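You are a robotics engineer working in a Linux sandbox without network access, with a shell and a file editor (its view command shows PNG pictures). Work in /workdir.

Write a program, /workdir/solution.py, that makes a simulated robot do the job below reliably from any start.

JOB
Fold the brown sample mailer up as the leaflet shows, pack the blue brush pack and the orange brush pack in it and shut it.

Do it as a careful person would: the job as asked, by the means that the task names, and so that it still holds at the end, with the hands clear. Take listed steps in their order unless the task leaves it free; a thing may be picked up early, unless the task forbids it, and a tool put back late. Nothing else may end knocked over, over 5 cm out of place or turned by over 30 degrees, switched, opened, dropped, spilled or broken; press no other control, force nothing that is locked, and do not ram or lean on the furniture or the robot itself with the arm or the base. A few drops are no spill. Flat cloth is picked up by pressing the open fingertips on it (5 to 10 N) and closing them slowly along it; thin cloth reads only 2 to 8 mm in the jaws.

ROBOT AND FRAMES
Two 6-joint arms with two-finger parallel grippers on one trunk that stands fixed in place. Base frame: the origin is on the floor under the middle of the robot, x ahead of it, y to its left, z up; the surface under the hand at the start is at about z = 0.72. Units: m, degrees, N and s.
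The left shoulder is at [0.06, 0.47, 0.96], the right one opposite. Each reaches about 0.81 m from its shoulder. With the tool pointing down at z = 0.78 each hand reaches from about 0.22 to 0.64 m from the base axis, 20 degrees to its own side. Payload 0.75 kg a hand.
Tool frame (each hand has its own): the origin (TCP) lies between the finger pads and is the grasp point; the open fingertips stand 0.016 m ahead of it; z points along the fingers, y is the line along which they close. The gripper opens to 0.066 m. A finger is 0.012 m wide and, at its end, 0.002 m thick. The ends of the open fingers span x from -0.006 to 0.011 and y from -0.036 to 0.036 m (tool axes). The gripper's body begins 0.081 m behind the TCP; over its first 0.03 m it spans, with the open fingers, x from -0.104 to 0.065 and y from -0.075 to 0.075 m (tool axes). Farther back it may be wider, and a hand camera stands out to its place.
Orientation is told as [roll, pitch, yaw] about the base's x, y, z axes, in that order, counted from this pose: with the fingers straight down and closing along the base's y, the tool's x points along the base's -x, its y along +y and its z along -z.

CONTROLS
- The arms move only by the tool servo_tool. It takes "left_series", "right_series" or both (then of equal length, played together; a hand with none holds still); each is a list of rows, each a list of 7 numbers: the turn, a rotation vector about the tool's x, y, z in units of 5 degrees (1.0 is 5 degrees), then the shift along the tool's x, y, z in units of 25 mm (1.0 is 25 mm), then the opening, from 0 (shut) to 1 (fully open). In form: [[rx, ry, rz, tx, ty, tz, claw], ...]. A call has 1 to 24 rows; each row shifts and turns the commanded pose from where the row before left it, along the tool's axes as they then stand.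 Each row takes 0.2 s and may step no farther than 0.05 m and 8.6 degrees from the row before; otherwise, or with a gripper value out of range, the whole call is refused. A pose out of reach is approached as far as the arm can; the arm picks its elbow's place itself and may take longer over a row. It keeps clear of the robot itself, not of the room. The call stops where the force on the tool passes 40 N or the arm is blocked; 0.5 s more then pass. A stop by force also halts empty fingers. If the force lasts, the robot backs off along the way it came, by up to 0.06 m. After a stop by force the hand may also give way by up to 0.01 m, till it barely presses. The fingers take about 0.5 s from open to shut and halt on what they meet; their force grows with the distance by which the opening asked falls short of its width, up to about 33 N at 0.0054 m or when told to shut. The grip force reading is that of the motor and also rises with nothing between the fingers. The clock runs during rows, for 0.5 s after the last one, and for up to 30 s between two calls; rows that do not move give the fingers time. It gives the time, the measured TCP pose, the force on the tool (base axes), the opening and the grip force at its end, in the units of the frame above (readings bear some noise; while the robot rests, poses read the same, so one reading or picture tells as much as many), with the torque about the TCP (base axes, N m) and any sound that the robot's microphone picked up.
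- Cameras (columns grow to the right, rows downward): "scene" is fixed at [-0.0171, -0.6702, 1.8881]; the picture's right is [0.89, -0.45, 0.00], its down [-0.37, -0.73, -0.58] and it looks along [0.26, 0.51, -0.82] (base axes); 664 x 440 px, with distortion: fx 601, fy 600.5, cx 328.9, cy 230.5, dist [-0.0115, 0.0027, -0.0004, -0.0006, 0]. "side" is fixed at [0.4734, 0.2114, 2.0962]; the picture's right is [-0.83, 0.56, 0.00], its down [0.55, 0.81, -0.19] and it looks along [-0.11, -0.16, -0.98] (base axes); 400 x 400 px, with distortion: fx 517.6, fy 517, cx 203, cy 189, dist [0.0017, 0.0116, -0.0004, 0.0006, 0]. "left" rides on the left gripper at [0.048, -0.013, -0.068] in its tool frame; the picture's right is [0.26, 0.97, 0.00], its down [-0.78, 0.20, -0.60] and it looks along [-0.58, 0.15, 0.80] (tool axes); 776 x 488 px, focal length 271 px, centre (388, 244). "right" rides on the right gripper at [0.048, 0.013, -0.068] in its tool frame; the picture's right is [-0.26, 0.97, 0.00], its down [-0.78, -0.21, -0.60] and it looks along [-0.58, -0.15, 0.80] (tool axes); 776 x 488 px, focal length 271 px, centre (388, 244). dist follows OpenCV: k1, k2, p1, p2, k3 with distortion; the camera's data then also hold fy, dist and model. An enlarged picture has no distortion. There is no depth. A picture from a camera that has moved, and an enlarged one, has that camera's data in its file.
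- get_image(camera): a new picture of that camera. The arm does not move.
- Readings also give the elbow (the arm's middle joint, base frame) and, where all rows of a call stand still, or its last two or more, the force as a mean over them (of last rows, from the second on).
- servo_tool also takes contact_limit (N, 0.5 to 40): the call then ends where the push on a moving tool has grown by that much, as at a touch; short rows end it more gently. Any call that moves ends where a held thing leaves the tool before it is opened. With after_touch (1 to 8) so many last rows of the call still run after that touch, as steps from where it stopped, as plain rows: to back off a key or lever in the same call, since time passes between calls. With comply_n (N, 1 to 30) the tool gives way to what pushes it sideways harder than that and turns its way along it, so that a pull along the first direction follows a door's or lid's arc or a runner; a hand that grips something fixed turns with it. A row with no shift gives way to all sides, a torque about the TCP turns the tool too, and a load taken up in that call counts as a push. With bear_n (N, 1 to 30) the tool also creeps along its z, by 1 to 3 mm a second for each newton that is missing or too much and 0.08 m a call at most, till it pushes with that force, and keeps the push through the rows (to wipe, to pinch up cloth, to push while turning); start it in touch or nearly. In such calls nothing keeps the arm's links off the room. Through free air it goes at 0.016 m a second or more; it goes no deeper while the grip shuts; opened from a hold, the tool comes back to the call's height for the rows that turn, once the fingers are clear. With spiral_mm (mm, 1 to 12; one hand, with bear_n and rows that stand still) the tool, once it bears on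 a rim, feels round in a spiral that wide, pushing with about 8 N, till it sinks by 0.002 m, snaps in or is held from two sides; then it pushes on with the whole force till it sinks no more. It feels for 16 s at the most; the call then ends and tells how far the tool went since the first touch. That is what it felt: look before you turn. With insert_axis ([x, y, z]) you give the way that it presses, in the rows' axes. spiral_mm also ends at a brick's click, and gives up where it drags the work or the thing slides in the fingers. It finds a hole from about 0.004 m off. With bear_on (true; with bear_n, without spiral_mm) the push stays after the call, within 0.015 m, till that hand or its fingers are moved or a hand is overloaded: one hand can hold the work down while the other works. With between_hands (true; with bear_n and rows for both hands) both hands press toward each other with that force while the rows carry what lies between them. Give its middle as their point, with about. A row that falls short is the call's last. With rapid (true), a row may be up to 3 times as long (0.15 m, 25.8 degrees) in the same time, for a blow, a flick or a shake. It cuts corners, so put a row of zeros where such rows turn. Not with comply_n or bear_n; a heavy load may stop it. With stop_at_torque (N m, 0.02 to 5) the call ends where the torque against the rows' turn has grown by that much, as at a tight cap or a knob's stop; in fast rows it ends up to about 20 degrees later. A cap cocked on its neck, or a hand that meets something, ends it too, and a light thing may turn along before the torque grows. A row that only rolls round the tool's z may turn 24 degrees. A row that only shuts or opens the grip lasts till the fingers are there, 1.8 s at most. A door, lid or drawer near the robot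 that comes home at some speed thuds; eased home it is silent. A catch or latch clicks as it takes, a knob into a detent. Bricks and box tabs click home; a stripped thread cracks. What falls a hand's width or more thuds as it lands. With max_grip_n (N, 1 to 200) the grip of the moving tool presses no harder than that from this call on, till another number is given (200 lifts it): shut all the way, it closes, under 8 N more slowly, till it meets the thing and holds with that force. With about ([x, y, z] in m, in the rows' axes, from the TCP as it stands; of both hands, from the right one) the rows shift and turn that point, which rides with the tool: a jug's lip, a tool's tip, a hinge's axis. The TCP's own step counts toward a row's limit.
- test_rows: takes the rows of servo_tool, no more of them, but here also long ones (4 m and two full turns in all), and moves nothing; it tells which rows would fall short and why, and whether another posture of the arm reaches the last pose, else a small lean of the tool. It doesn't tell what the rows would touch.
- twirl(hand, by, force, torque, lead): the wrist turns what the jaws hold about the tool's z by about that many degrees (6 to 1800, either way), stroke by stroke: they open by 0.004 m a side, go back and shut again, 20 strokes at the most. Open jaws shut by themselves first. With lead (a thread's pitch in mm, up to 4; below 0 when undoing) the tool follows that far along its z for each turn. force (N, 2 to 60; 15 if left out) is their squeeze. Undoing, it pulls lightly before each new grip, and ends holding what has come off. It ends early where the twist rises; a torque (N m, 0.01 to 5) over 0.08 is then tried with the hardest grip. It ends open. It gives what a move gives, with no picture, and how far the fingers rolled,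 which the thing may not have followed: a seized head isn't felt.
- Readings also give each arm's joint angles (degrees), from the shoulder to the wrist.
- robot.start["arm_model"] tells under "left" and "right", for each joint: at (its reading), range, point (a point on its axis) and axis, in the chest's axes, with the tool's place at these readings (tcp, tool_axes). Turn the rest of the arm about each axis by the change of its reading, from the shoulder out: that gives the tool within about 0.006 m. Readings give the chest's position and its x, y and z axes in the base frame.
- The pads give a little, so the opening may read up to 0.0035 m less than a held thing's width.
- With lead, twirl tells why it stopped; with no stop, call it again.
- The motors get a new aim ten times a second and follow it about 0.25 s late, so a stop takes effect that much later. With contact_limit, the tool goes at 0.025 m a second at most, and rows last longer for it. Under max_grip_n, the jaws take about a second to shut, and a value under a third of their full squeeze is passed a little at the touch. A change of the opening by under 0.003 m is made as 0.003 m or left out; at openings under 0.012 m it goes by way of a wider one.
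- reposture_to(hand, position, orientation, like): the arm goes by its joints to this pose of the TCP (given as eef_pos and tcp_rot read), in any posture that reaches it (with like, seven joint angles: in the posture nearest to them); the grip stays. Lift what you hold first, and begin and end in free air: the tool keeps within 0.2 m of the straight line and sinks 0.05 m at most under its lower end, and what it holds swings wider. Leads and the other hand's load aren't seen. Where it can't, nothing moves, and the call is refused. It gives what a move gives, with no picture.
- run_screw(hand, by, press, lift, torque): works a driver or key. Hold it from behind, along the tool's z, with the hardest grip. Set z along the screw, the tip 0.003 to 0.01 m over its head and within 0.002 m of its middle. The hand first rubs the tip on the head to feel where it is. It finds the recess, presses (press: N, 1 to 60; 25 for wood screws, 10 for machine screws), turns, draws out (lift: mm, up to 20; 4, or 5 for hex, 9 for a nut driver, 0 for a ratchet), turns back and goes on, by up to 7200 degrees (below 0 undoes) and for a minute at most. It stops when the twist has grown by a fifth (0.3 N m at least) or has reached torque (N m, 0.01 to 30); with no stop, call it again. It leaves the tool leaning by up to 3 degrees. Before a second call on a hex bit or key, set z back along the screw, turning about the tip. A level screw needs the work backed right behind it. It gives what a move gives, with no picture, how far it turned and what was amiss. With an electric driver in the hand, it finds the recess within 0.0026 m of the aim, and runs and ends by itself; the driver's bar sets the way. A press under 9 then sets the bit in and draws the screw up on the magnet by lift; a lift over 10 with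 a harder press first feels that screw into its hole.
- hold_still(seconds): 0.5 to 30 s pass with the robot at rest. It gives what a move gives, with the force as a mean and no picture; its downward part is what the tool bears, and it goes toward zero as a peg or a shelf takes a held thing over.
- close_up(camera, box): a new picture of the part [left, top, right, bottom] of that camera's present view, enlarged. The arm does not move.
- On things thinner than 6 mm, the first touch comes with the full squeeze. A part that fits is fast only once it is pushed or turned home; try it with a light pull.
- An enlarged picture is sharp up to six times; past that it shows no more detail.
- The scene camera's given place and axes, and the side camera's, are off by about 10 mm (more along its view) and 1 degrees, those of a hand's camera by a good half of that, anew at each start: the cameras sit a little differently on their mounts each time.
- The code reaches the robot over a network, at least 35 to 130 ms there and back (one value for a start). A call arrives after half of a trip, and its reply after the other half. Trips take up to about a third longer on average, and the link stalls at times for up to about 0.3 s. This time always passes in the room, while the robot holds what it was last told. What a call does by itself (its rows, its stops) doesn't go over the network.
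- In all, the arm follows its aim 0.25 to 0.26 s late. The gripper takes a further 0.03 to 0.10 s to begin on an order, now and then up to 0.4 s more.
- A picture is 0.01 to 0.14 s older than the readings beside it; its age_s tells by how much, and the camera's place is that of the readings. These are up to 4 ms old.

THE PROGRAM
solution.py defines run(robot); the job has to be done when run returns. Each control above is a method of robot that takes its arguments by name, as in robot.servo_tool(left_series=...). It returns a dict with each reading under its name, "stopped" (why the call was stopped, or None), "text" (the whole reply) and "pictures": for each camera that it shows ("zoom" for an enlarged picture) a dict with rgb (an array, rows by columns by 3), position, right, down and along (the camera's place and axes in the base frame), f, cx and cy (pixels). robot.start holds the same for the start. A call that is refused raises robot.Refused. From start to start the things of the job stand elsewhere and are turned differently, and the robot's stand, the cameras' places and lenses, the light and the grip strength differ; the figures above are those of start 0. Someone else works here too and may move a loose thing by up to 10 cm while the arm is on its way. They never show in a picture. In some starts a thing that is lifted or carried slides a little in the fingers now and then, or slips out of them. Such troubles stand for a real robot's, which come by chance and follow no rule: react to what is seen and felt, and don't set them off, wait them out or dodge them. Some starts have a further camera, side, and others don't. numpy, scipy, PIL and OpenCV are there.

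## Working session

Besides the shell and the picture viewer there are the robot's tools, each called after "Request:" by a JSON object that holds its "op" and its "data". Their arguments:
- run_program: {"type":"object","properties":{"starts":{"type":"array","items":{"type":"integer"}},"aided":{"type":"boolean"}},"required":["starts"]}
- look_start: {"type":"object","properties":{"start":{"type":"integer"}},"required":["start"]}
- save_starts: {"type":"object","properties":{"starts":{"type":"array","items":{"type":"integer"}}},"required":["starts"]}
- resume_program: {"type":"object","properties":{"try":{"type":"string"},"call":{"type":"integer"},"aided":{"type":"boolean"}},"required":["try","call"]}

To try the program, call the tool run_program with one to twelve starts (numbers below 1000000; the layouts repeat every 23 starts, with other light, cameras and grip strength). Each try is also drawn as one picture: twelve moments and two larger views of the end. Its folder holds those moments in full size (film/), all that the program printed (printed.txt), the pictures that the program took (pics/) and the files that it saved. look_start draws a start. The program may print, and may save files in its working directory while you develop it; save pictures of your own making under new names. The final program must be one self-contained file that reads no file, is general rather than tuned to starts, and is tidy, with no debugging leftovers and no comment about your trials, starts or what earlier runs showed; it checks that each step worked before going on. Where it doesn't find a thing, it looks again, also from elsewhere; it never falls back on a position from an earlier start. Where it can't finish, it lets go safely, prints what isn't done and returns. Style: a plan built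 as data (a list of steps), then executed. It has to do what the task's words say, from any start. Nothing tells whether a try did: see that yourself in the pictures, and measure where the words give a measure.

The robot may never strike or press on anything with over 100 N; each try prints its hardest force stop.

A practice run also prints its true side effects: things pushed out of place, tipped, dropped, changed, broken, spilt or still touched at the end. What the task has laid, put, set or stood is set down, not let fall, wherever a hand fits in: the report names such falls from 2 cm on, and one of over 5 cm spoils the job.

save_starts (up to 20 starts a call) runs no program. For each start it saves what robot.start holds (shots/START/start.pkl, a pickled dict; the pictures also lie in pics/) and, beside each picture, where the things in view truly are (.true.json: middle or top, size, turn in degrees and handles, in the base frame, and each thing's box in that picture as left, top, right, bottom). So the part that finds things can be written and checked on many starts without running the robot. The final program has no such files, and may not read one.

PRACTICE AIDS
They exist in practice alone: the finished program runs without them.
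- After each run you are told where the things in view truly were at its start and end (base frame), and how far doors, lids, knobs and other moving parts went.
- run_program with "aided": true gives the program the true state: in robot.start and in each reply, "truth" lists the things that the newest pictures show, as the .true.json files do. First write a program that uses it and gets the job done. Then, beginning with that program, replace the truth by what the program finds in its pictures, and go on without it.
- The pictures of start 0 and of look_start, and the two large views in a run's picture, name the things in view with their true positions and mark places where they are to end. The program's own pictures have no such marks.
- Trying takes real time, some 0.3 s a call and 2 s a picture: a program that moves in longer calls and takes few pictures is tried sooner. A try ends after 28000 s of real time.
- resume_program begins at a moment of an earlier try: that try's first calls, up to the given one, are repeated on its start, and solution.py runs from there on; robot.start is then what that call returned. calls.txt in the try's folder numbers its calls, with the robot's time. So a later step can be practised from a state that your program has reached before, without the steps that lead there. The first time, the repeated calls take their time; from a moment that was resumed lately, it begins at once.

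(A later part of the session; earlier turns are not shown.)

```bash
cd /workdir/dev; cat motion.py steps.py
```

```text
SAG=np.array([0,0.2,0.13,0.3,0.3,0]); PLAY=np.array([0.19,0.45,0.1,0.22,0.27,0.22]); PLAY_LOAD=np.array([0,0.1,0.1,0,0,0])
KP=np.array([2.7,4.8,4.5,1.5,2.8,0.5])
MOUNT={'left':(np.array([0.0475,-0.0126,-0.0687]),ex([-0.5440,-0.4179,1.2643])),'right':(np.array([0.0475,0.0126,-0.0674]),ex([-0.4483,-0.5819,1.7593]))}
LOW,HIGH=np.array([-170,-100,25,-171,-101,-171]),np.array([170,67,170,170,123,171])
HANDS=('left','right'); SIDE={'left':1,'right':-1}; OTHER={'left':'right','right':'left'}; TABLE=0.72
class Short(Exception): pass
def load(h,q,F):
    p,R,J=fk(h,q,True); p=p+R[:,2]*0.016
    return np.array([np.cross(ax,p-o)@F for o,ax in J])
def attitude(body,mount):
    z=-unit(body); x=-unit(mount-z*np.dot(mount,z)); return np.stack([x,np.cross(z,x),z],1)
class Arm:
    def __init__(s,h): s.h=h; s.cal=np.zeros(12); s.side=np.zeros(6); s.offset=np.array([0,0.15,-0.1,0,0,0]); s.bear=np.zeros(3)
    def read(s,r):
        h=s.h; s.rp,s.rR=np.array(r[h+'_eef_pos']),rpy2R(r[h+'_tcp_rot']); s.flip=r[h+'_joint angles'][5]<0; s.q=ik(h,s.rp,s.rR,s.flip)
        s.width=r[h+'_grip_width']*1000; s.force=np.array(r[h+'_wrist_force']); s.torque=np.array(r[h+'_wrist_torque']); s.grip=r[h+'_gripper_force']
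    @property
    def pose(s): return fk(s.h,s.q+s.cal[:6])
    def camera(s):
        p,R=s.pose; return R@ex(s.cal[6:9])@MOUNT[s.h][1],p+R@(MOUNT[s.h][0]+s.cal[9:12])
    def joints(s,p,R):
        q=ik(s.h,p,R,s.flip)
        if q is None: raise Short('%s out of reach'%s.h)
        q=q-s.cal[:6]
        if abs(q[4])<8 or (q<LOW).any() or (q>HIGH).any(): raise Short('%s joint limit %s'%(s.h,q.round()))
        return q
    def order(s,q):
        g=gravity(s.h,q); return q-SAG*g-s.offset+(PLAY+PLAY_LOAD*abs(g))*s.side+load(s.h,q,s.bear)/KP
class Rig:
    def __init__(s,robot):
        s.r=robot; s.arm={h:Arm(h) for h in HANDS}; s.T={}; s.n=0; s.take(robot.start)
        for a in s.arm.values(): a.claw=min(66,a.width); a.goal=a.pose; a.qg=a.q.copy(); a.cmd=(a.rp,a.rR); a.qc=a.q.copy()
    def take(s,r):
        s.last=r
        for a in s.arm.values(): a.read(r)
        s.upd(r); odd(r)
    def sync(s,h,p,R,flip=False):
        a=s.arm[h]; a.flip=flip; q=a.joints(p,R); a.side=np.zeros(6); a.bear=np.zeros(3); a.qc=a.order(q); pc,Rc=fk(h,a.qc)
        s.take(s.r.reposture_to(hand=h,position=pc.tolist(),orientation=R2rpy(Rc).tolist(),like=[*q[:2],0,*q[2:]]))
        a.cmd=(pc,Rc); a.goal=(p,R); a.qg=q
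    def send(s,orders,rest=2,**kw):
        """orders: hand -> list of (joint order, opening), all of one length"""
        ser={h:[] for h in orders}
        for step in zip(*orders.values()):
            ends={h:fk(h,q) for h,(q,_) in zip(orders,step)}
            n=int(1+max(max(np.linalg.norm(p-s.arm[h].cmd[0])/0.046,np.linalg.norm(rv(s.arm[h].cmd[1].T@R))/0.143) for h,(p,R) in ends.items()))
            for h,(q,c) in zip(orders,step):
                a=s.arm[h]; (p,R),(p1,R1)=a.cmd,ends[h]; turn=rv(R.T@R1)/n
                for k in range(n):
                    ser[h].append([*np.degrees(turn)/5,*R.T@(p1-p)/n/0.025,np.clip(c/66,0,1)]); R=R@ex(turn)
                a.cmd=ends[h]; a.claw=c; a.qc=q
        for v in ser.values(): v+=[[0]*6+[v[-1][6]]]*rest
        for i in range(0,len(v),24):
            s.take(s.r.servo_tool(**{h+'_series':np.array(v[i:i+24],float).tolist() for h,v in ser.items()},**kw))
            if s.last['stopped'] or 'out of reach' in s.last['text']: raise Short(s.last['stopped'])
    def move(s,step=0.01,ang=4,joint=False,free=False,kw={},**paths):
        tracks={h:[] for h in paths}; at={h:(*s.arm[h].goal,s.arm[h].claw,s.arm[h].qg) for h in paths}
        for i in range(max(map(len,paths.values()))):
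            to={h:w[min(i,len(w)-1)] for h,w in paths.items()}; to={h:(*w,s.arm[h].joints(*w[:2])) for h,w in to.items()}
            n=int(1+max(max(np.linalg.norm(p1-p)/step,np.degrees(np.linalg.norm(rv(R.T@R1)))/ang,abs(c1-c)/2000/step,abs(q1-q).max()/(ang if joint else 10)) for (p,R,c,q),(p1,R1,c1,q1) in zip(at.values(),to.values())))
            for h in paths:
                (p,R,c,q),(p1,R1,c1,q1)=at[h],to[h]; d=rv(R.T@R1)
                tracks[h]+=[(q+(q1-q)*u if joint else s.arm[h].joints(p+(p1-p)*u,R@ex(d*u)),c+(c1-c)*u) for u in np.arange(1,n+1)/n]
            at=to
        orders={h:[] for h in paths}
        for h in paths:
            a=s.arm[h]; was=a.qg if a.bear.any() else a.q; a.goal=at[h][:2]; a.qg=at[h][3]
            for q,c in tracks[h]:
                a.side=np.clip(a.side+(q-was)/0.1,-1,1); was=q; orders[h].append((a.order(q),c))
        s.send(orders,**kw)
        if free:
            for h in paths: a=s.arm[h]; a.offset+=0.3*np.clip(a.q-a.qg,-0.4,0.4)*(abs(a.side)>0.99)
    def here(s,h,shift=(0,0,0),back=0,width=None):
        a=s.arm[h]; p,R=a.goal; return p+(s.M@shift-R[:,2]*back)/1000,R,a.claw if width is None else width
    def settle(s,*hands,tol=0.001,tries=4):
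        for _ in range(tries):
            todo={h:[s.here(h)] for h in hands if np.linalg.norm(s.arm[h].pose[0]-s.arm[h].goal[0])>tol}
            if not todo: break
            s.move(free=True,**todo)
    def press(s,tries=5,**forces):
        """lean on what the fingertips meet, with about this force (base axes)"""
        for _ in range(tries):
            orders={}; was={h:s.arm[h].pose[0] for h in forces}
            for h,F in forces.items():
                a=s.arm[h]; a.bear=np.array(F,float); a.side=np.clip(load(h,a.q,a.bear)/0.4,-1,1); orders[h]=[(a.order(a.q),a.claw)]
            s.send(orders)
            for h in list(forces):
                a=s.arm[h]; a.goal=a.pose; a.qg=a.q.copy()
                if (a.pose[0]-was[h])@unit(forces[h])<0.0006: del forces[h]
            if not forces: break
    def jaws(s,h,width,force=200): a=s.arm[h]; s.send({h:[(a.qc,width)]},max_grip_n=force)
    def wait(s,t): s.take(s.r.hold_still(seconds=t))
    def tip(s,P,body,mount,width=0,finger=None):
        R=s.M@attitude(body,np.array(mount,float)); side=0 if finger is None else np.sign(R[:,1]@s.M@finger)
        return s.c+(s.M@P-R@[4,side*width/2,16])/1000,R,width
    def on(s,panel,angles,P,body,mount,width=0,finger=None):
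        Rs,ts=panel_frames(angles); R,t=Rs[NAMES.index(panel)],ts[NAMES.index(panel)]
        return s.tip(R@P+t*1000,R@body,R@mount,width,None if finger is None else R@finger)
    # ---- development aids
    def upd(s,r):
        for t in r.get('truth') or []: s.T[t['name'].replace('brown sample mailer','').strip()]=t
    def look(s):
        m=s.T['']; s.M=ex([0,0,np.radians(m['yaw']+90)]); s.c=np.array(m['centre'][:2]+[TABLE])
        s.ang={k:s.T[v]['now'] if v in s.T else 0 for k,v in LONG.items()}
    def tipnow(s,h):
        a=s.arm[h]; p,R=a.pose; return ((p+R@np.array([0.004,0,0.016])-s.c)@s.M*1000).round(0).astype(int)
    def st(s,h): a=s.arm[h]; return '%s%s F%s w%.0f'%(h[0],s.tipnow(h),(a.force@s.M).round(0).astype(int),a.width)
    def angles(s):
        m=s.T['']; A={k:s.T[v]['now'] for k,v in LONG.items() if v in s.T}; old=getattr(s,'told',{}); ch={k:v for k,v in A.items() if abs(v-old.get(k,0))>0.9}; s.told={**old,**ch}
        return ' '.join('%s=%.0f'%kv for kv in ch.items())+' |m %s %.0f t%d'%(((np.array(m['centre'])-s.c)@s.M*1000).round().astype(int)[:2],(m['yaw']+90-np.degrees(rv(s.M)[2])+180)%360-180,m['tilt'])
    def note(s,tag,*hands,**view):
        print(tag,*[s.st(h) for h in hands],s.angles(),s.r.report() if hasattr(s.r,'report') else '')
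        if view and hasattr(s.r,'view'): s.r.view(tag,**view)
    def shot(s,tag,cam='scene',half=0.2,at=(0,0,60)):
        if hasattr(s.r,'view'): return
        if cam in('scene','side'):
            s.r.start['pictures']=s.r.start.get('pictures') or {}
            if cam not in s.r.start['pictures']: s.r.start['pictures'][cam]=s.r.get_image(camera=cam)['pictures'][cam]
            r=zoom_at(s.r,cam,s.c+s.M@at/1000,half)
        else: r=s.r.get_image(camera=cam)
        s.upd(r); pic=r['pictures'].get('zoom') or r['pictures'][cam]; s.n+=1
        Image.fromarray(pic['rgb']).save('v%02d_%s.jpg'%(s.n,tag),quality=88)
LONG={'front':'front wall','back':'back wall','lid':'lid','tuck':'tuck flap'}
for n,s in (('L','left'),('R','right')):
    for k,v in dict(fear='front ear',bear='back ear',wing='lid wing',outer='outer wall',top='wall top',inner='inner wall').items(): LONG[k+n]=s+' '+v
sin=lambda a:np.sin(np.radians(a)); cos=lambda a:np.cos(np.radians(a))
UPWARD=np.array([0,0,1.])
HOME={'left':np.array([5,-15,105.]),'right':np.array([30,-5,95.])}
def radial(h,p): return unit([p[0]-0.06,p[1]-0.47*SIDE[h],0])
def home(b,*hands):
    b.move(joint=True,step=0.04,ang=7,**{h:[(*fk(h,np.r_[HOME[h],b.arm[h].qg[3:]]+b.arm[h].cal[:6]),b.arm[h].claw)] for h in hands})
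def turn_wrist(b,h,w,flip):
    home(b,h); b.arm[h].flip=flip; b.sync(h,*fk(h,np.r_[HOME[h],b.arm[h].joints(*w[:2])[3:]]+b.arm[h].cal[:6]),flip)
def leaning(b,h,P,least=5):
    """the most upright way in which the shut fingertips reach a point"""
    out=radial(h,b.c+b.M@P/1000)@b.M
    for t in range(least,54,3):
        w=b.tip(P,UPWARD*cos(t)-out*sin(t),out); q=ik(h,*w[:2])
        if q is not None and q[2]>48: break
    return w
def approach(b,rise=90,back=0,flip=False,**goals):
    up={h:(w[0]-w[1][:,2]*back/1000+UPWARD*rise/1000,w[1],w[2]) for h,w in goals.items()}
    for h,w in up.items():
        if b.arm[h].flip!=flip: turn_wrist(b,h,w,flip)
    b.move(joint=True,step=0.04,ang=7,free=True,**{h:[w] for h,w in up.items()})
    b.move(step=0.02,free=True,**{h:[(w[0]-w[1][:,2]*back/1000,w[1],w[2])]*(back>0)+[w] for h,w in goals.items()})
def leave(b,*hands,rise=90,back=0):
    for h in hands: b.arm[h].bear=np.zeros(3)
    b.move(step=0.02,**{h:[b.here(h,back=back)]*(back>0)+[b.here(h,(0,0,rise),back)] for h in hands})
def outline(angles,below=0.035):
    Rs,ts=panel_frames(angles); P=np.einsum('nij,nj->ni',Rs[S_PANEL],S_POINT)+ts[S_PANEL]
    return P[(S_HINGE<0)&(P[:,2]<below),:2]
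def placed(P,pose): return P@ex([0,0,pose[2]])[:2,:2].T+pose[:2]
def pose_of(b): return np.array([*b.c[:2],rv(b.M)[2]])
def set_pose(b,pose): b.c=np.array([*pose[:2],TABLE]); b.M=ex([0,0,pose[2]])
def tray_gap(b,P):
    q=(P-b.tray[:2])@ex([0,0,b.tray[2]])[:2,:2]
    return np.linalg.norm(np.maximum(abs(q)-[0.085,0.095],0),axis=1).min()
def find_place(b,P,yaws,least_x,near):
    """the clear place nearest to the right arm, and a way there"""
    start=pose_of(b); floor=np.array(PANELS['floor'][3])/1000; gap=min(0.015,tray_gap(b,placed(P,start))-0.002); found=[]
    for yaw in np.radians(yaws):
        for x in np.arange(0.29,0.47,0.005):
            Q=placed(P,[x,0,yaw])
            if Q[:,0].min()<0.18 or Q[:,0].max()>b.span[1]+0.003 or placed(floor,[x,0,yaw])[:,0].min()<b.span[0]: continue
            y=0.36
            while np.hypot(x-0.06,y+0.47)>near and tray_gap(b,Q+[0,y-0.005])>0.016: y-=0.005
            found.append((np.hypot(x-0.06,y+0.47)+2*max(0,least_x-x)+0.1*abs(x-least_x)+0.1*abs(yaw-np.radians(yaws[0])),x,y,yaw))
    goal=np.array(min(found)[1:])
    for y in np.arange(goal[1],0.4,0.01):
        via=np.array([goal[0],y,goal[2]])
        if all(tray_gap(b,placed(P,start+(via-start)*u))>gap for u in np.linspace(0,1,15)): break
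    return [p+(q-p)*u for p,q in ((start,via),(via,goal)) for u in np.arange(1,7)/6 if np.abs(q-p).max()>1e-3]
def survey(b):
    b.look(); t=b.T['black sample tray']; b.tray=np.array([*t['centre'][:2],np.radians(t['yaw'])])
    x=placed(outline({}),pose_of(b))[:,0]; b.span=x.min(),x.max()
    for h in HANDS: b.sync(h,*fk(h,np.r_[HOME[h],0,90,45]))
def drag(b):
    way=find_place(b,outline({}),[-10,-5,-15,0,-20],0.35,0.68); spots={h:np.array([25,195*SIDE[h],9.]) for h in HANDS}
    hold(b,7,**{h:leaning(b,h,P,10) for h,P in spots.items()}); b.note('pressed',*HANDS)
    paths={}
    for h in HANDS:
        p,R=b.arm[h].goal; tip=R@[0.004,0,0.016]; rel=(p+tip-b.c)@b.M
        paths[h]=[(np.array([*w[:2],TABLE])+ex([0,0,w[2]])@rel-tip,R,0) for w in way]
    b.move(step=0.008,**paths); set_pose(b,way[-1]); b.note('dragged %s'%way[-1],*HANDS)
    leave(b,*HANDS,rise=60); b.look()
def hold(b,force,rise=90,**goals):
    approach(b,rise,**goals); b.settle(*goals,tol=0.002)
    b.move(step=0.003,**{h:[b.here(h,(0,0,-4))] for h in goals}); b.press(**{h:(0,0,-force) for h in goals})
def pry(b,h,x,edge,length,mount,top=65):
    """lift a flat panel by the friction of a fingertip against its free edge"""
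    s=SIDE[h]; at=lambda z:b.tip((x,s*(edge+4),z),(0,s*sin(10),cos(10)),mount,66,(0,s,0))
    approach(b,rise=60,**{h:at(6)}); b.settle(h); b.move(step=0.002,**{h:[at(1.2)]}); b.note('low',h)
    b.jaws(h,0,4); b.note('bite',h)
    b.move(step=0.003,**{h:[b.here(h,(0,-s*length*(1-cos(a)),length*sin(a))) for a in np.linspace(0,top,5)[1:]]}); b.note('pried',h)
    b.jaws(h,66); b.note('let go',h)
def wall(b,name):
    e=1 if name=='back' else -1; ear=name[0]+'earL'; h='left'; out=(e,0,0); under=(0,0,-1)
    if e>0: hold(b,12,right=b.tip((20,-203,9),(0.2,-0.55,0.8),(0,1,0)))
    pry(b,h,e*80,138,50,(1,0,0)); leave(b,h,rise=120)
    fork=lambda a,d,z,up,w=66,th=0:b.on(ear,{name:th,ear:a},(e*97,90+d,z),(e*sin(15),cos(15)*cos(up),cos(15)*sin(up)),out,w,under)
    b.look(); approach(b,flip=True,**{h:fork(15,68,-9,28)}); b.settle(h); b.note('before',h,az=180,el=5,at=(e*80,100,60))
    b.move(step=0.006,**{h:[fork(18,36,-6,26),fork(32,34,-3,14),fork(46,30,-1.5,0),fork(46,16,-1.5,0),fork(46,16,-1.5,0,8),fork(46,16,-1.35,0,2.7)]})
    b.jaws(h,0); b.note('ear gripped',h,az=180,el=5,at=(e*80,100,60))
    b.arm[h].bear=np.array([0,0,-2.])
    roll=lambda th:b.on(ear,{name:th,ear:np.interp(th,[0,45,85],[46,33,0])},(e*97,106,0),(e*sin(15),cos(15),0),out)
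    for a,z in ((0,30),(30,60),(60,90),(90,104)):
        b.move(**{h:[roll(th) for th in np.linspace(a,z,5)[1:]]}); b.note('roll %d'%z,h,az=180,el=5)
    b.wait(5); b.move(**{h:[roll(th) for th in (90,80,70,60)]}); b.arm[h].bear=np.zeros(3); b.jaws(h,40); b.note('rest',h)
    b.look()
    deep=lambda th,y=81,w=0:b.on(name,{name:th},(e*105,y,0),(e*sin(25),cos(25),0),out,w)
    th=b.ang[name]; b.move(**{h:[deep(th,110,40),deep(th,81,40)]}); b.jaws(h,0); b.note('wall gripped',h,az=90,el=30); b.arm[h].bear=np.array([0,0,-2.])
    for a,z in ((th,95),(95,120)):
        b.move(**{h:[deep(t) for t in np.linspace(a,z,5)[1:]]}); b.note('roll %d'%z,h)
    def push(th,r,u):
        lag=u*(th-112); n=np.array([-e*sin(lag),0,-cos(lag)]); rad=np.array([e*cos(lag),0,-sin(lag)])
        return b.on(name,{name:th},(e*(51.5+r),81,-1.35),rad*sin(25+5*u)+np.array([0,cos(25),0])+n*0.15*u,rad,3+u*47,under)
    b.move(step=0.002,**{h:[push(122,53,0.5),push(124,52,1)]}); b.note('open',h,az=90,el=5)
    b.move(step=0.003,**{h:[push(130,49,1),push(136,46,1),push(142,43,1)]}); b.note('push',h,az=90,el=5)
    b.wait(9); b.note('held',h); b.shot('held'); b.arm[h].bear=np.zeros(3)
    back=lambda th:b.on(name,{name:th},(e*101,81,-1.35),(e*sin(25),cos(25),-0.1),out,50,under)
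    b.move(**{h:[push(126,48,1),back(112),back(100),back(88),back(75)]}); b.note('off',h)
    leave(b,h,back=80)
    if e<0: leave(b,'right')
    b.note('done',h); b.look()
STEPS=[(survey,),(drag,),(wall,'back'),(wall,'front')]
```

```bash
cd /workdir/dev; cat sim.py drv.py
```

```text
"""My own rough model of the cell, built from measurements; used to check motions before trying them."""
import sys,time,copy,mujoco
for _f in ('lib0','kin','model'): exec(open(f'/workdir/dev/{_f}.py').read())
from scipy.spatial import ConvexHull
LAY=json.load(open('/workdir/dev/lay.json'))
SIM_KP=np.array([2.7,4.8,4.5,1.5,2.8,0.5]); SIM_SAG=np.array([0,0.2,0.13,0.3,0.3,0]); SIM_PLAY=np.array([0.19,0.45,0.1,0.22,0.27,0.22]); SIM_PL=np.array([0,0.1,0.1,0,0,0])
LONG={'front':'front wall','back':'back wall','lid':'lid','tuck':'tuck flap'}
for n,s in (('L','left'),('R','right')):
    for k,v in dict(fear='front ear',bear='back ear',wing='lid wing',outer='outer wall',top='wall top',inner='inner wall').items(): LONG[k+n]=s+' '+v
HLEN=dict(front=180,back=180,lid=164,tuck=157,fear=58,bear=58,wing=91,outer=106,top=97,inner=97)
def V(a): return ' '.join('%.6f'%x for x in np.ravel(a))
def build(lay,mu_t,mu_f,mu_c):
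    mesh=[]; 
    def panel(n):
        par,h,ax,o=PANELS[n]; o=np.array(o,float)
        if n.startswith('inner'): o=np.array([p for p in o if abs(p[1])<226]); o[:,1]=np.clip(o[:,1],-224.4,224.4)
        o=o[ConvexHull(o).vertices]; area=ConvexHull(o).volume*1e-6
        v=np.array([(*p,z) for p in o for z in (-1.35,1.35)])/1000; mesh.append(f'<mesh name="{n}" vertex="{V(v)}"/>')
        g=f'<geom name="{n}" type="mesh" mesh="{n}" mass="{area*0.45}" friction="{mu_c}" rgba=".7 .5 .3 1"/>'
        if n=='floor': g=f'<geom name="floor" type="box" size=".0515 .0933 .00135" mass="{area*0.45}" friction="{mu_c}" rgba=".7 .5 .3 1"/>'
        kids=''.join(panel(m) for m in NAMES if PANELS[m][0]==n)
        if par is None:
            x,y,a=lay['m']; return f'<body name="floor" pos="{x} {y} .72135" euler="0 0 {a}"><freejoint name="floor"/>{g}{kids}</body>'
        k=0.16*HLEN[n.rstrip('LR')]/106
        return f'<body name="{n}"><joint name="{n}" pos="{h[0]/1000} {h[1]/1000} 0" axis="{ax[0]} {ax[1]} 0" stiffness="{k}" damping="{k*0.03}" armature="4e-5" range="-1.0 2.46" solreflimit=".005 1" solimplimit=".99 .999 .001"/>{g}{kids}</body>'
    blank=panel('floor')
    for sg,nm in ((1,'p'),(-1,'m')):
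        v=[(x,sg*y,z) for z,xs,ys in ((16,(-1,9),(0,2)),(-4,(-9,16),(0,10.6))) for x in xs for y in ys]; mesh.append(f'<mesh name="tip{nm}" vertex="{V(np.array(v)/1000)}"/>')
        v=[(x,sg*y,z) for z,xs,ys in ((-4,(-9,16),(1,10.6)),(-40,(-24,30),(4.4,26)),(-50,(-28,34),(5,26)),(-70,(-28,34),(6.7,26))) for x in xs for y in ys]; mesh.append(f'<mesh name="fin{nm}" vertex="{V(np.array(v)/1000)}"/>')
    arms=''; act=''; eq=''; exc=''
    for h,sg in (('left',1),('right',-1)):
        J=lambda i,ax:f'<joint name="{h}{i}" axis="{ax}" armature="{0.25 if i<3 else 0.04}" solreffriction=".004 1" solimpfriction=".999 .9999 .001" frictionloss="0.1"/>'
        C=f'contype="{2 if sg>0 else 4}" conaffinity="{5 if sg>0 else 3}" friction="{mu_f}" rgba="{".3 .3 .5 1" if sg>0 else ".3 .5 .3 1"}" density="300"'
        fing=''.join(f'<body name="{h}f{nm}" gravcomp="1"><joint name="{h}f{nm}" type="slide" axis="0 {s} 0" range="0 .033" armature="0.5" damping="1"/><geom name="{h}.tip{nm}" type="mesh" mesh="tip{nm}" {C}/><geom name="{h}.fin{nm}" type="mesh" mesh="fin{nm}" {C}/></body>' for s,nm in ((1,'p'),(-1,'m')))
        arms+=f'''<body name="{h}0" pos=".06 {.47*sg} .96" gravcomp="1">{J(0,f"0 0 {-sg}")}<inertial pos="0 0 0" mass=".5" diaginertia=".01 .01 .01"/>
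<body gravcomp="1">{J(1,"0 1 0")}<geom name="{h}.upper" type="box" pos="0 0 .15" size=".02 .04 .15" {C}/><body pos=".06 0 .3" gravcomp="1">{J(2,"0 1 0")}<geom name="{h}.fore" type="box" pos="0 0 .1" size=".025 .04 .1" {C}/>
<body pos="0 0 .3" gravcomp="1">{J(3,f"0 0 {-sg}")}<geom name="{h}.fore2" type="box" pos="0 0 -.04" size=".025 .04 .06" {C}/><body gravcomp="1">{J(4,"0 1 0")}<geom name="{h}.wrist" type="box" pos="0 0 .035" size=".03 .04 .04" {C}/>
<body name="{h}" pos="0 0 {HAND}" gravcomp="1">{J(5,f"0 0 {-sg}")}<geom name="{h}.rail" type="box" pos="0 0 -.085" size=".03 .076 .015" {C}/><geom name="{h}.motor" type="box" pos="0 0 -.115" size=".03 .035 .015" {C}/>
<geom name="{h}.cam" type="box" pos=".048 {-sg*0.013} -.0835" size=".018 .014 .012" {C}/><geom name="{h}.mount" type="box" pos="-.067 0 -.108" size=".037 .024 .027" {C}/>{fing}</body></body></body></body></body></body>'''
        for i in range(6): act+=f'<position name="{h}{i}" joint="{h}{i}" kp="{SIM_KP[i]*57.3}" kv="{SIM_KP[i]*57.3*0.08}"/>'
        act+=f'<position name="{h}g" joint="{h}fp" kp="24000" kv="300" forcerange="-66 66"/>'
        eq+=f'<joint joint1="{h}fp" joint2="{h}fm" solref=".004 1" solimp=".99 .999 .001"/>'; exc+=f'<exclude body1="{h}fp" body2="{h}fm"/>'
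    P=S_POINT[:,:2]@ex([0,0,lay['m'][2]])[:2,:2].T+lay['m'][:2]; lo,hi=P[:,0].min()-0.012,P[:,0].max()+0.02
    x,y,a=lay['tray']
    things=f'<body name="tray" pos="{x} {y} .722" euler="0 0 {np.radians(a)}"><freejoint/><geom name="tray" type="box" size=".085 .095 .002" mass=".12" rgba=".15 .15 .15 1"/>'
    things+=''.join(f'<geom name="tray.{i}" type="box" pos="{p}" size="{s}" mass=".005" rgba=".15 .15 .15 1"/>' for i,(p,s) in enumerate((('.083 0 .004','.002 .095 .002'),('-.083 0 .004','.002 .095 .002'),('0 .093 .004','.085 .002 .002'),('0 -.093 .004','.085 .002 .002'))))+'</body>'
    for (x,y,a),n,c in zip(lay['packs'],('blue','orange'),('.2 .3 .8 1','.9 .4 .1 1')): things+=f'<body name="{n}" pos="{x} {y} .733" euler="0 0 {np.radians(a)}"><freejoint/><geom name="{n}" type="box" size=".0675 .019 .009" mass=".03" rgba="{c}"/></body>'
    return f'''<mujoco><compiler angle="radian" autolimits="true"/><option timestep="0.002" integrator="implicitfast" cone="elliptic" impratio="10" iterations="30" noslip_iterations="3" tolerance="1e-7"><flag multiccd="enable"/></option>
<default><geom solref=".006 1" solimp=".95 .99 .001" friction="{mu_c}"/></default><asset>{"".join(mesh)}</asset><worldbody>
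<geom name="table" type="plane" pos="{lo+.4} .1 .72" size=".4 .8 .002" friction="{mu_t}" rgba=".75 .75 .75 1"/><geom name="platform" type="box" pos="0.04 0 .70" size=".12 .6 .133" rgba=".4 .4 .4 1"/>
<geom name="leaflet" type="box" pos="{hi+.045} .15 .865" euler="0 .3 0" size=".002 .25 .15" rgba="1 1 .9 1"/>{blank}{things}{arms}</worldbody><actuator>{act}</actuator><equality>{eq}</equality><contact>{exc}</contact></mujoco>'''
class Robot:
    class Refused(Exception): pass
    def __init__(s,n,err=0,seed=0,mu_t=0.5,mu_f=1.0,mu_c=0.5):
        s.m=m=mujoco.MjModel.from_xml_string(build(LAY[n],mu_t,mu_f,mu_c)); s.d=d=mujoco.MjData(m); rng=np.random.default_rng(seed)
        s.hq=np.array([m.joint(k).qposadr[0] for k in HINGES]); s.set=np.zeros(len(HINGES)); s.latched=set()
        s.qi={h:np.array([m.joint(h+str(i)).qposadr[0] for i in range(6)]) for h in ('left','right')}; s.vi={h:np.array([m.joint(h+str(i)).dofadr[0] for i in range(6)]) for h in s.qi}
        s.ai={h:m.actuator(h+'0').id for h in s.qi}; s.bias={h:rng.normal(0,1,6)*err*np.array([.08,.08,.08,.2,.2,.4]) for h in s.qi}
        s.cmd={'left':(np.array([.33,.12,1.04]),R0),'right':(np.array([.39,-.25,1.04]),R0)}; s.aim={}; s.now={}; s.claw={}; s.jaw={}; s.hits={}; s.label=''; s.calls=0; s.frames=[]
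        for h in s.qi:
            s.aim[h]=ik(h,*s.cmd[h]); s.now[h]=s.aim[h].copy(); d.qpos[s.qi[h]]=np.radians(s.aim[h]+s.bias[h]); s.claw[h]=1; s.jaw[h]=0.033
            for k in 'pm': d.qpos[m.joint(h+'f'+k).qposadr[0]]=0.033
        s.gname=[m.geom(i).name for i in range(m.ngeom)]; s.maxgrip={h:200 for h in s.qi}
        s.wait(0.5); d.time=0; s.start=s.reply(None)
    def state(s): return copy.deepcopy(({k:v for k,v in s.__dict__.items() if k not in('m','d','frames','start')},s.d.qpos.copy(),s.d.qvel.copy(),s.d.time))
    def restore(s,st): s.__dict__.update(copy.deepcopy(st[0])); s.d.qpos[:]=st[1]; s.d.qvel[:]=st[2]; s.d.time=st[3]; s.wait(0.1); s.start=s.reply(None)
    def wait(s,T):
        m,d=s.m,s.d
        for _ in range(int(round(T/0.1))):
            ff={}
            for h in s.qi:
                g=gravity(h,s.now[h]); ff[h]=SIM_SAG*g+np.array([0,0.15,-0.1,0,0,0])+s.bias[h]; m.dof_frictionloss[s.vi[h]]=SIM_KP*(SIM_PLAY+SIM_PL*abs(g))
                F=2*min(33,s.maxgrip[h]); m.actuator_forcerange[s.ai[h]+6]=(-F,66)
            for k in range(5):
                for h in s.qi:
                    s.now[h]+=(s.aim[h]-s.now[h])*0.16; d.ctrl[s.ai[h]:s.ai[h]+6]=np.radians(s.now[h]+ff[h])
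                    v=0.0013 if s.maxgrip[h]>100 else 0.0006
                    s.jaw[h]+=np.clip((s.claw[h]*0.033 if s.claw[h]>0.001 else -0.003)-s.jaw[h],-v,v); d.ctrl[s.ai[h]+6]=s.jaw[h]
                th=np.degrees(d.qpos[s.hq]); e=th-s.set
                up=0.53*th-4; dn=th+np.maximum(8,0.3*s.set+8)
                s.set=np.where(e>0,np.maximum(s.set,up),np.minimum(s.set,dn)); s.set+=np.where(e>0,np.maximum(0.61*th-s.set,0),0)*0.02/3
                for n in 'LR':
                    i=[HINGES.index(k+n) for k in ('outer','top','inner')]
                    if n not in s.latched and th[i[0]]>84 and th[i].sum()>268 and th[i[1:]].sum()>176: s.latched.add(n); s.sound='click'
                    if n in s.latched: s.set[i]=(92,92,92)
                m.qpos_spring[s.hq]=np.radians(s.set); mujoco.mj_step(m,d,10)
            s.scan()
    def scan(s):
        f=np.zeros(6); s.F={h:np.zeros(3) for h in s.qi}; tot={}
        for i,(a,b) in enumerate(s.d.contact.geom):
            A,B=s.gname[a],s.gname[b]; arm=[x.split('.')[0] in s.qi for x in (A,B)]
            if not any(arm) and not any(x.startswith(('tray','leaflet','platform')) for x in (A,B)): continue
            mujoco.mj_contactForce(s.m,s.d,i,f); F=s.d.contact.frame[i].reshape(3,3).T@f[:3]
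            if arm[0]: s.F[A.split('.')[0]]-=F
            if arm[1]: s.F[B.split('.')[0]]+=F
            if not any(arm) and {A.split('.')[0],B.split('.')[0]}<={'tray','table','blue','orange'}: continue
            k=tuple(x for x in ((A,B) if arm[0] else (B,A))); tot[k]=tot.get(k,0)+f[0]
        for k,v in tot.items(): s.hits[k]=max(s.hits.get(k,0),v)
        s.touch=tot
    def report(s):
        t=' '.join('%s>%s:%.0f'%(a.replace('left','L').replace('right','R'),b,v) for (a,b),v in s.hits.items() if v>0.15); s.hits={}; return t
    def truth(s):
        d=s.d; out=[]
        for n,nm,off in (('floor','brown sample mailer',-90),('blue','blue brush pack',0),('orange','orange brush pack',0),('tray','black sample tray',0)):
            b=d.body(n); R=b.xmat.reshape(3,3); out.append(dict(name=nm,centre=b.xpos.tolist(),yaw=np.degrees(np.arctan2(R[1,0],R[0,0]))+off,tilt=np.degrees(np.arccos(min(1,R[2,2])))))
        return out+[dict(name='brown sample mailer '+LONG[n],now=a) for n,a in zip(HINGES,np.degrees(d.qpos[s.hq]))]
    def reply(s,stop):
        r=dict(stopped=stop,text='stopped: '+stop if stop else '',clock=s.d.time,truth=s.truth(),pictures={}); r['text']+=s.__dict__.pop('sound',''); s.calls+=1
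        if not r['text']: r['text']='clock'
        for h in s.qi:
            q=np.degrees(s.d.qpos[s.qi[h]])-s.bias[h]; p,R=fk(h,q)
            r.update({h+'_eef_pos':p.tolist(),h+'_tcp_rot':R2rpy(R).tolist(),h+'_wrist_force':s.F[h].tolist(),h+'_wrist_torque':[0,0,0],h+'_grip_width':max(0,2*s.d.qpos[s.m.joint(h+'fp').qposadr[0]]),h+'_gripper_force':max(0,-s.d.actuator_force[s.ai[h]+6]/2),h+'_joint angles':[*q[:2],0,*q[2:]]})
        return r
    def solve(s,h,p,R,like=None):
        q=ik(h,p,R,(s.aim[h][4] if like is None else like[5])<0)
        if q is None: raise RuntimeError(h+' out of reach')
        if abs(q[4])<5 or (q<[-175,-104,2,-175,-105,-175]).any() or (q>[175,70,178,175,126,175]).any(): raise RuntimeError(f'{h} joint limit {q.round()}')
        return q
    def servo_tool(s,left_series=None,right_series=None,max_grip_n=None,**kw):
        ser={h:v for h,v in (('left',left_series),('right',right_series)) if v}; n=len(next(iter(ser.values()))); assert n<=24 and not kw,kw
        for h in ser:
            if max_grip_n: s.maxgrip[h]=max_grip_n
        for i in range(n):
            to={}; T=2; dc=False
            for h,v in ser.items():
                r=np.array(v[i]); p,R=s.cmd[h]
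                if np.linalg.norm(r[:3])*5>8.6 or np.linalg.norm(r[3:6])>2 or not 0<=r[6]<=1: raise s.Refused(f'row {r}')
                s.cmd[h]=(p+R@r[3:6]*0.025,R@ex(np.radians(r[:3]*5))); to[h]=(s.aim[h],s.solve(h,*s.cmd[h])); T=max(T,int(np.ceil(abs(to[h][1]-to[h][0]).max()/9)))
                if abs(to[h][1]-to[h][0]).max()>40: raise RuntimeError(f'{h} joint jump {to[h]}')
                if not r[:6].any() and abs(r[6]-s.claw[h])>0.05: T=max(T,12 if s.maxgrip[h]<100 else 6)
                s.claw[h]=r[6]
            for k in range(T):
                for h,(a,b) in to.items(): s.aim[h]=a+(b-a)*(k+1)/T
                s.wait(0.1)
                if max(np.linalg.norm(s.F[h]) for h in ser)>40:
                    for h in ser: s.aim[h]=np.degrees(s.d.qpos[s.qi[h]])-s.bias[h]; s.cmd[h]=fk(h,s.aim[h])
                    s.wait(0.5); return s.reply('force')
        s.wait(0.5); return s.reply(None)
    def reposture_to(s,hand,position,orientation,like=None):
        s.cmd[hand]=(np.array(position),rpy2R(orientation)); a,b=s.aim[hand],s.solve(hand,*s.cmd[hand],like); T=int(abs(b-a).max()/6)+3
        for k in range(T): s.aim[hand]=a+(b-a)*(k+1)/T; s.wait(0.1)
        s.wait(0.5); return s.reply(None)
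    def hold_still(s,seconds): s.wait(seconds); return s.reply(None)
    def faces(s):
        m,d=s.m,s.d; out=[]
        for i in range(m.ngeom):
            if m.geom_type[i]==7: k=m.geom_dataid[i]; v=m.mesh_vert[m.mesh_vertadr[k]:m.mesh_vertadr[k]+m.mesh_vertnum[k]]
            else: v=np.array([(x,y,z) for x in(-1,1) for y in(-1,1) for z in(-1,1)])*m.geom_size[i]-[0,0,.002*(m.geom_type[i]==0)]
            out.append((s.gname[i],v@d.geom_xmat[i].reshape(3,3).T+d.geom_xpos[i],m.geom_rgba[i,:3]))
        return out
    def view(s,tag,az=200,el=35,half=0.2,at=(0,0,60),size=380):
        R=s.d.body('floor').xmat.reshape(3,3); M=ex([0,0,np.arctan2(R[1,0],R[0,0])]); c=s.d.body('floor').xpos+M@np.array(at)/1000
        az,el=np.radians([az,el]); e=M@np.array([np.cos(az)*np.cos(el),np.sin(az)*np.cos(el),np.sin(el)]); u=M@np.array([-np.sin(az),np.cos(az),0]); w=np.cross(e,u)
        im=np.full((size,size,3),255,np.uint8); zb=np.full((size,size),-9.); Y,X=np.mgrid[:size,:size]; k=size/2/half
        for n,v,col in s.faces():
            if n in('platform','leaflet') and el<1 or n.endswith('upper'): continue
            q=np.stack([(v-c)@u*k+size/2,-(v-c)@w*k+size/2,(v-c)@e],1); H=ConvexHull(v)
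            for eq in np.unique(H.equations.round(5),axis=0):
                if eq[:3]@e<=0.01: continue
                p=q[abs(v@eq[:3]+eq[3])<3e-5]
                if len(p)<3: continue
                poly=cv2.convexHull(np.round(p[:,:2]*16).astype(np.int32)); mk=np.zeros((size,size),np.uint8); cv2.fillConvexPoly(mk,poly,1,shift=4); cv2.polylines(mk,[poly],True,2,1,shift=4)
                nu,nw,ne=eq[:3]@u,eq[:3]@w,eq[:3]@e; i=np.nonzero(mk); z=np.clip(p[0,2]-((X[i]-p[0,0])*nu-(Y[i]-p[0,1])*nw)/k/ne,p[:,2].min(),p[:,2].max()); ok=z>zb[i]; j=(i[0][ok],i[1][ok])
                zb[j]=z[ok]; im[j]=np.clip(col*255*(0.8+0.4*eq[:3]@unit([-.4,.3,.85])),0,255)*np.where(mk[j]==2,0.6,1)[:,None]
        cv2.putText(im,tag,(3,14),0,0.45,(200,0,0),1); s.frames.append(im)
    def sheet(s,cols=4):
        f=s.frames+[s.frames[0]*0]*(-len(s.frames)%cols)
        Image.fromarray(np.vstack([np.hstack(f[i:i+cols]) for i in range(0,len(f),cols)])).save('/workdir/pics/m.png')
if __name__=='__main__':
    r=Robot(12); t=time.time(); r.wait(5); print(time.time()-t,r.d.ncon,r.report()); r.view('a',half=.4); r.view('b',az=180,el=89,half=.4); r.sheet(2)
import sys,os,traceback
import sim
for _f in ('lib0','kin','model','motion','steps'): exec(compile(open(f'/workdir/dev/{_f}.py').read(),_f,'exec'))
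n,a,z=map(int,sys.argv[1:4]); kw=eval('dict(%s)'%(sys.argv[4] if len(sys.argv)>4 else ''))
r=sim.Robot(n,**kw); b=Rig(r); os.makedirs('/tmp/ck',exist_ok=True)
if a:
    st,d=pickle.load(open(f'/tmp/ck/{n}_{a}.pkl','rb')); r.restore(st); b.__dict__.update(d)
try:
    for i in range(a,min(z,len(STEPS))):
        print('==',i,STEPS[i][0].__name__,*STEPS[i][1:],'t=%.0f calls=%d'%(r.d.time,r.calls)); STEPS[i][0](b,*STEPS[i][1:])
        pickle.dump((r.state(),{k:v for k,v in b.__dict__.items() if k!='r'}),open(f'/tmp/ck/{n}_{i+1}.pkl','wb'))
except Exception: print(traceback.format_exc(limit=-4)); b.note('fail',*HANDS,az=200)
if r.frames: r.frames=r.frames[-16:]; r.sheet()
```

View /workdir/start0/pics/000_scene.png

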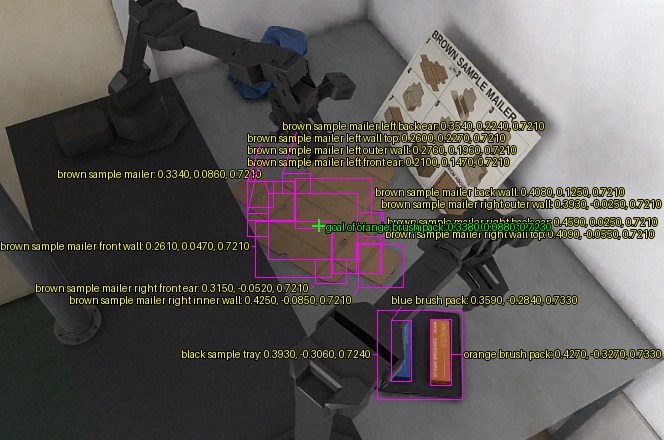

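```bash
cd /workdir; ls pics | head -50; ls runs; cat dev/lay.json | head -c 3000; cat dev/flatfit.py dev/t3.py
```

```text
m.png
m_left.png
m_scene.png
002_start0
003_start0
004_start14
005_start14
006_start0
007_start0
008_start0
009_start10
010_start12
010_start5
011_start5
012_start5
013_start12
014_start12
015_start12
015_start5
016_start12
017_start12
018_start12
019_start12
020_start12
021_start12
022_start12
023_start12
024_start12
025_start12
026_start12
027_start12
028_start12
029_start12
[{"m": [0.3343567670909261, 0.0859154549872113, 0.48726789666358034], "tray": [0.393, -0.306, -32.0], "packs": [[0.359, -0.284, 58.0], [0.427, -0.327, 58.0]]}, {"m": [0.4101032802711458, 0.24806186761807053, -0.21891484285472027], "tray": [0.505, -0.104, -76.0], "packs": [[0.495, -0.065, 14.0], [0.515, -0.143, 14.0]]}, {"m": [0.3482082120173568, 0.2921126886862549, -0.3831108566182039], "tray": [0.425, -0.1045, -100.0], "packs": [[0.432, -0.065, -10.0], [0.418, -0.144, -10.0]]}, {"m": [0.32438859300609585, 0.26674815759780274, 0.00713124260411747], "tray": [0.387, -0.138, 150.0], "packs": [[0.422, -0.158, -120.0], [0.352, -0.118, -120.0]]}, {"m": [0.4320538916559032, 0.18755957139392257, 0.37781187417999007], "tray": [0.5635, -0.263, 33.0], "packs": [[0.53, -0.285, 123.0], [0.597, -0.241, 123.0]]}, {"m": [0.3211794903971256, 0.13230303027086573, -0.2958094526822397], "tray": [0.441, -0.158, 54.0], "packs": [[0.418, -0.19, 144.0], [0.465, -0.126, 144.0]]}, {"m": [0.3522746530691511, 0.16603297504677011, -0.6307368243170821], "tray": [0.376, -0.20850000000000002, -161.0], "packs": [[0.414, -0.196, -71.0], [0.338, -0.221, -71.0]]}, {"m": [0.34395089160184356, 0.20981043297544832, -0.18654305447650105], "tray": [0.437, -0.223, -28.0], "packs": [[0.402, -0.204, 62.0], [0.473, -0.242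, 62.0]]}, {"m": [0.4640760757203339, 0.2676123879123021, 0.29377298827845205], "tray": [0.52, -0.064, -182.0], "packs": [[0.56, -0.065, -92.0], [0.48, -0.063, -92.0]]}, {"m": [0.39675199606482886, 0.22792876606799065, -0.06541884809829654], "tray": [0.507, -0.12, -221.0], "packs": [[0.537, -0.146, -131.0], [0.477, -0.094, -131.0]]}, {"m": [0.3418236538705962, 0.15464059397072316, 0.14029681634083288], "tray": [0.42100000000000004, -0.265, -11.0], "packs": [[0.382, -0.258, 79.0], [0.46, -0.272, 79.0]]}, {"m": [0.3217697024293444, 0.20674098855230327, -0.23455944194085135], "tray": [0.4, -0.145, 81.0], "packs": [[0.394, -0.184, 171.0], [0.406, -0.105, 171.0]]}, {"m": [0.3589610351796151, 0.10063152607803356, 0.5399412743416311], "tray": [0.435, -0.242, -160.0], "packs": [[0.473, -0.228, -70.0], [0.398, -0.256, -70.0]]}, {"m": [0.3820049423653123, 0.16470824691796984, 0.45482675636418024], "tray": [0.454, -0.236, -33.0], "packs": [[0.421, -0.214, 57.0], [0.488, -0.257, 57.0]]}, {"m": [0.40810744568280316, 0.19263940726460943, 0.02445343094912488], "tray": [0.565, -0.184, -257.0], "packs": [[0.574, -0.223, -167.0], [0.556, -0.145, -167.0]]}, {"m": [0.3731943853297828, 0.2808034680545716, -0.06167414043125077], "tray": [0.488, -0.126, 68.0], "packs": [[0.473, -0.163, 158.0], [0.503, -0.089, 158.0]]}, {"m": [0.33930803339880705, 0.1369666854556224, 0.2801814840001705], "tray": [0.405, -0.25, 143.0], "packs": [[0.437, -0.273, -127.0], [0.373, -0.226, -127.0]]}, {"m": [0.44176899302848316, 0.205225891381328, 0.31741611155621124], "tray": [0.5685, -0.16599999999999998, 30.0], "packs": [[0.534, -0.186, 120.0], [0.603, -0.146, 120.0]]}, {"m": [0.36376589626420097, 0.23493894426011444from scipy.optimize import least_squares
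def camR(pic): return np.stack([pic['right'],pic['down'],pic['along']],1)
def pj(pic,Rc,pc,P):
    d=(P-pc)@Rc; z=np.maximum(d[...,2],1e-3)
    return np.stack([pic['cx']+pic['f']*d[...,0]/z,pic['cy']+pic['f']*d[...,1]/z],-1)
def fit_cam(pic,M,c,ang={},x0=None,widths=(30,16,8,4,3),draw=None):
    """camera pose (world) from a known mailer state"""
    Rs,ts=panel_frames(ang); Rc0=camR(pic); pc0=np.array(pic['position']); x=np.zeros(6) if x0 is None else x0.copy()
    g=cv2.GaussianBlur(pic['rgb'].astype(np.float32),(0,0),0.7); H,Wd=g.shape[:2]
    ch=g[...,0]-1.25*g[...,2]
    lvl=np.percentile(ch[ch>12],50) if (ch>12).sum()>100 else 40
    pose=lambda x:(ex(x[:3])@Rc0,pc0+x[3:])
    for w in widths:
        Rc,pc=pose(x); eye=(pc-c)@M
        Rn=Rs[S_PANEL]; mid=np.einsum('nij,nj->ni',Rn,S_POINT)+ts[S_PANEL]
        side=np.sign(((eye-mid)*Rn[:,:,2]).sum(1)); P=mid+Rn[:,:,2]*side[:,None]*THICK/2
        D=np.einsum('nij,nj->ni',Rn,S_DIR); O=np.einsum('nij,nj->ni',Rn,S_OUT)
        ok=(S_HINGE<0)&~hidden(P,eye,Rs,ts,S_PANEL)
        ok&=~hidden(P+O*0.003+(P+O*0.003-eye)*3,eye,Rs,ts,S_PANEL)|(S_PANEL==0)
        Pw=P@M.T+c; uv=pj(pic,Rc,pc,Pw); d=pj(pic,Rc,pc,Pw+D@M.T*0.001)-uv; d/=np.linalg.norm(d,axis=1)[:,None]+1e-9
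        n=np.stack([d[:,1],-d[:,0]],1); n*=np.sign(((pj(pic,Rc,pc,Pw+O@M.T*0.001)-uv)*n).sum(1))[:,None]
        ok&=((Pw-pc)@Rc[:,2]>0.02)&(uv>3).all(1)&(uv<[Wd-4,H-4]).all(1)
        Pw,uv,n,d=Pw[ok],uv[ok],n[ok],d[ok]
        t=np.arange(-w-3,w+3.1,0.5); Q=uv[:,None,None]+t[None,:,None,None]*n[:,None,None]+np.array([-1.5,0,1.5])[None,None,:,None]*d[:,None,None]
        Q=Q.reshape(len(uv),-1,2).astype(np.float32)
        pr=cv2.remap(ch,Q[...,0],Q[...,1],cv2.INTER_LINEAR,borderMode=cv2.BORDER_REPLICATE).reshape(len(uv),-1,3).mean(2)/lvl
        gr=-gaussian_filter1d(pr,1.5,axis=1,order=1)[:,6:-6]*5; tt=t[6:-6]
        i=np.argmax(gr*np.exp(-.5*(tt/w)**2),1); k=np.arange(len(i)); s=gr[k,i]
        im,ip=np.maximum(i-1,0),np.minimum(i+1,len(tt)-1); sub=np.clip(.5*(gr[k,im]-gr[k,ip])/(gr[k,im]-2*s+gr[k,ip]-1e-9),-1,1)*.5
        good=s>0.35
        if w>6:
            far=uv+n*(tt[i]+9)[:,None]; v=cv2.remap(g[...,2],far[:,None,0].astype(np.float32),far[:,None,1].astype(np.float32),cv2.INTER_LINEAR)[:,0]
            good&=v>0.8*np.median(g[...,2][ch>0.7*lvl])
        tg=(uv+n*(tt[i]+sub)[:,None])[good]; Pg,ng=Pw[good],n[good]
        f=lambda x:np.r_[((pj(pic,*pose(x),Pg)-tg)*ng).sum(1),x[:3]/0.1,x[3:]/0.02]
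        r=least_squares(f,x,loss='cauchy',f_scale=max(w/6,0.5),x_scale=[.01]*3+[.002]*3); x=r.x
    res=r.fun[:-6]; cov=np.linalg.inv(r.jac.T@r.jac)
    if draw is not None:
        im=pic['rgb'].copy()
        for u in pj(pic,*pose(x),Pw): cv2.circle(im,tuple(np.round(u).astype(int)),1,(0,255,0),-1)
        draw.append(im)
    return x,dict(n=int((abs(res)<1).sum()),tot=len(Pw),rms=float(np.median(abs(res))),cov=cov,pose=pose(x))
for f in ('lib0','kin','model','flatfit'): exec(open(f'/workdir/dev/{f}.py').read())
import glob
out,MT=pickle.load(open('cal.pkl','rb')); CAL={}; ims=[]
for (s,h),O in out.items():
    for o in O: o['L']=np.linalg.cholesky(np.linalg.inv(o['cov']*0.5+np.diag([0.001]*3+[0.0003]*3)**2)).T
    def err(x,o):
        p,R=fk(h,o['q']+x[:6]); return np.r_[rv(R@ex(x[6:9])@MT[h][1]@o['Rc'].T),p+R@(MT[h][0]+x[9:12])-o['pc']]
    f=lambda x:np.r_[np.concatenate([o['L']@err(x,o) for o in O]),x[:6]/3,x[6:9]/0.01,x[9:12]/0.008]
    x=least_squares(f,np.zeros(12),loss='cauchy',f_scale=2,x_scale=[1]*6+[.01]*3+[.003]*3).x; CAL[s,h]=x
    fs=sorted(glob.glob(f'/workdir/runs/010_start{s}/pics/*_{h}.png'))[1:]
    im=np.median([np.asarray(Image.open(f).convert('RGB')) for f in fs],0).astype(np.uint8)
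    pic=dict(f=271.1,cx=388.,cy=244.); Rc=ex(x[6:9])@MT[h][1]; pc=MT[h][0]+x[9:12]
    row=[]
    for sg in (-1,1):
        X,Z=np.meshgrid(np.arange(0.025,-0.025,-0.000125),np.arange(0.025,-0.025,-0.000125))
        uv=pj(pic,Rc,pc,np.stack([X,sg*0.033+0*X,Z],-1)).astype(np.float32); o=cv2.remap(im,uv[...,0],uv[...,1],cv2.INTER_CUBIC); o=(255*(o/255.)**.6).astype(np.uint8)
        for k in range(0,400,40): o[k,::5]=(0,255,0); o[::5,k]=(0,255,0)
        o[200,::2]=(255,0,0);o[::2,200]=(255,0,0); row.append(o)
    ims.append(np.vstack(row))
Image.fromarray(np.hstack(ims)).save('/workdir/pics/m.png'); pickle.dump(CAL,open('CAL.pkl','wb'))
print(MT)
```

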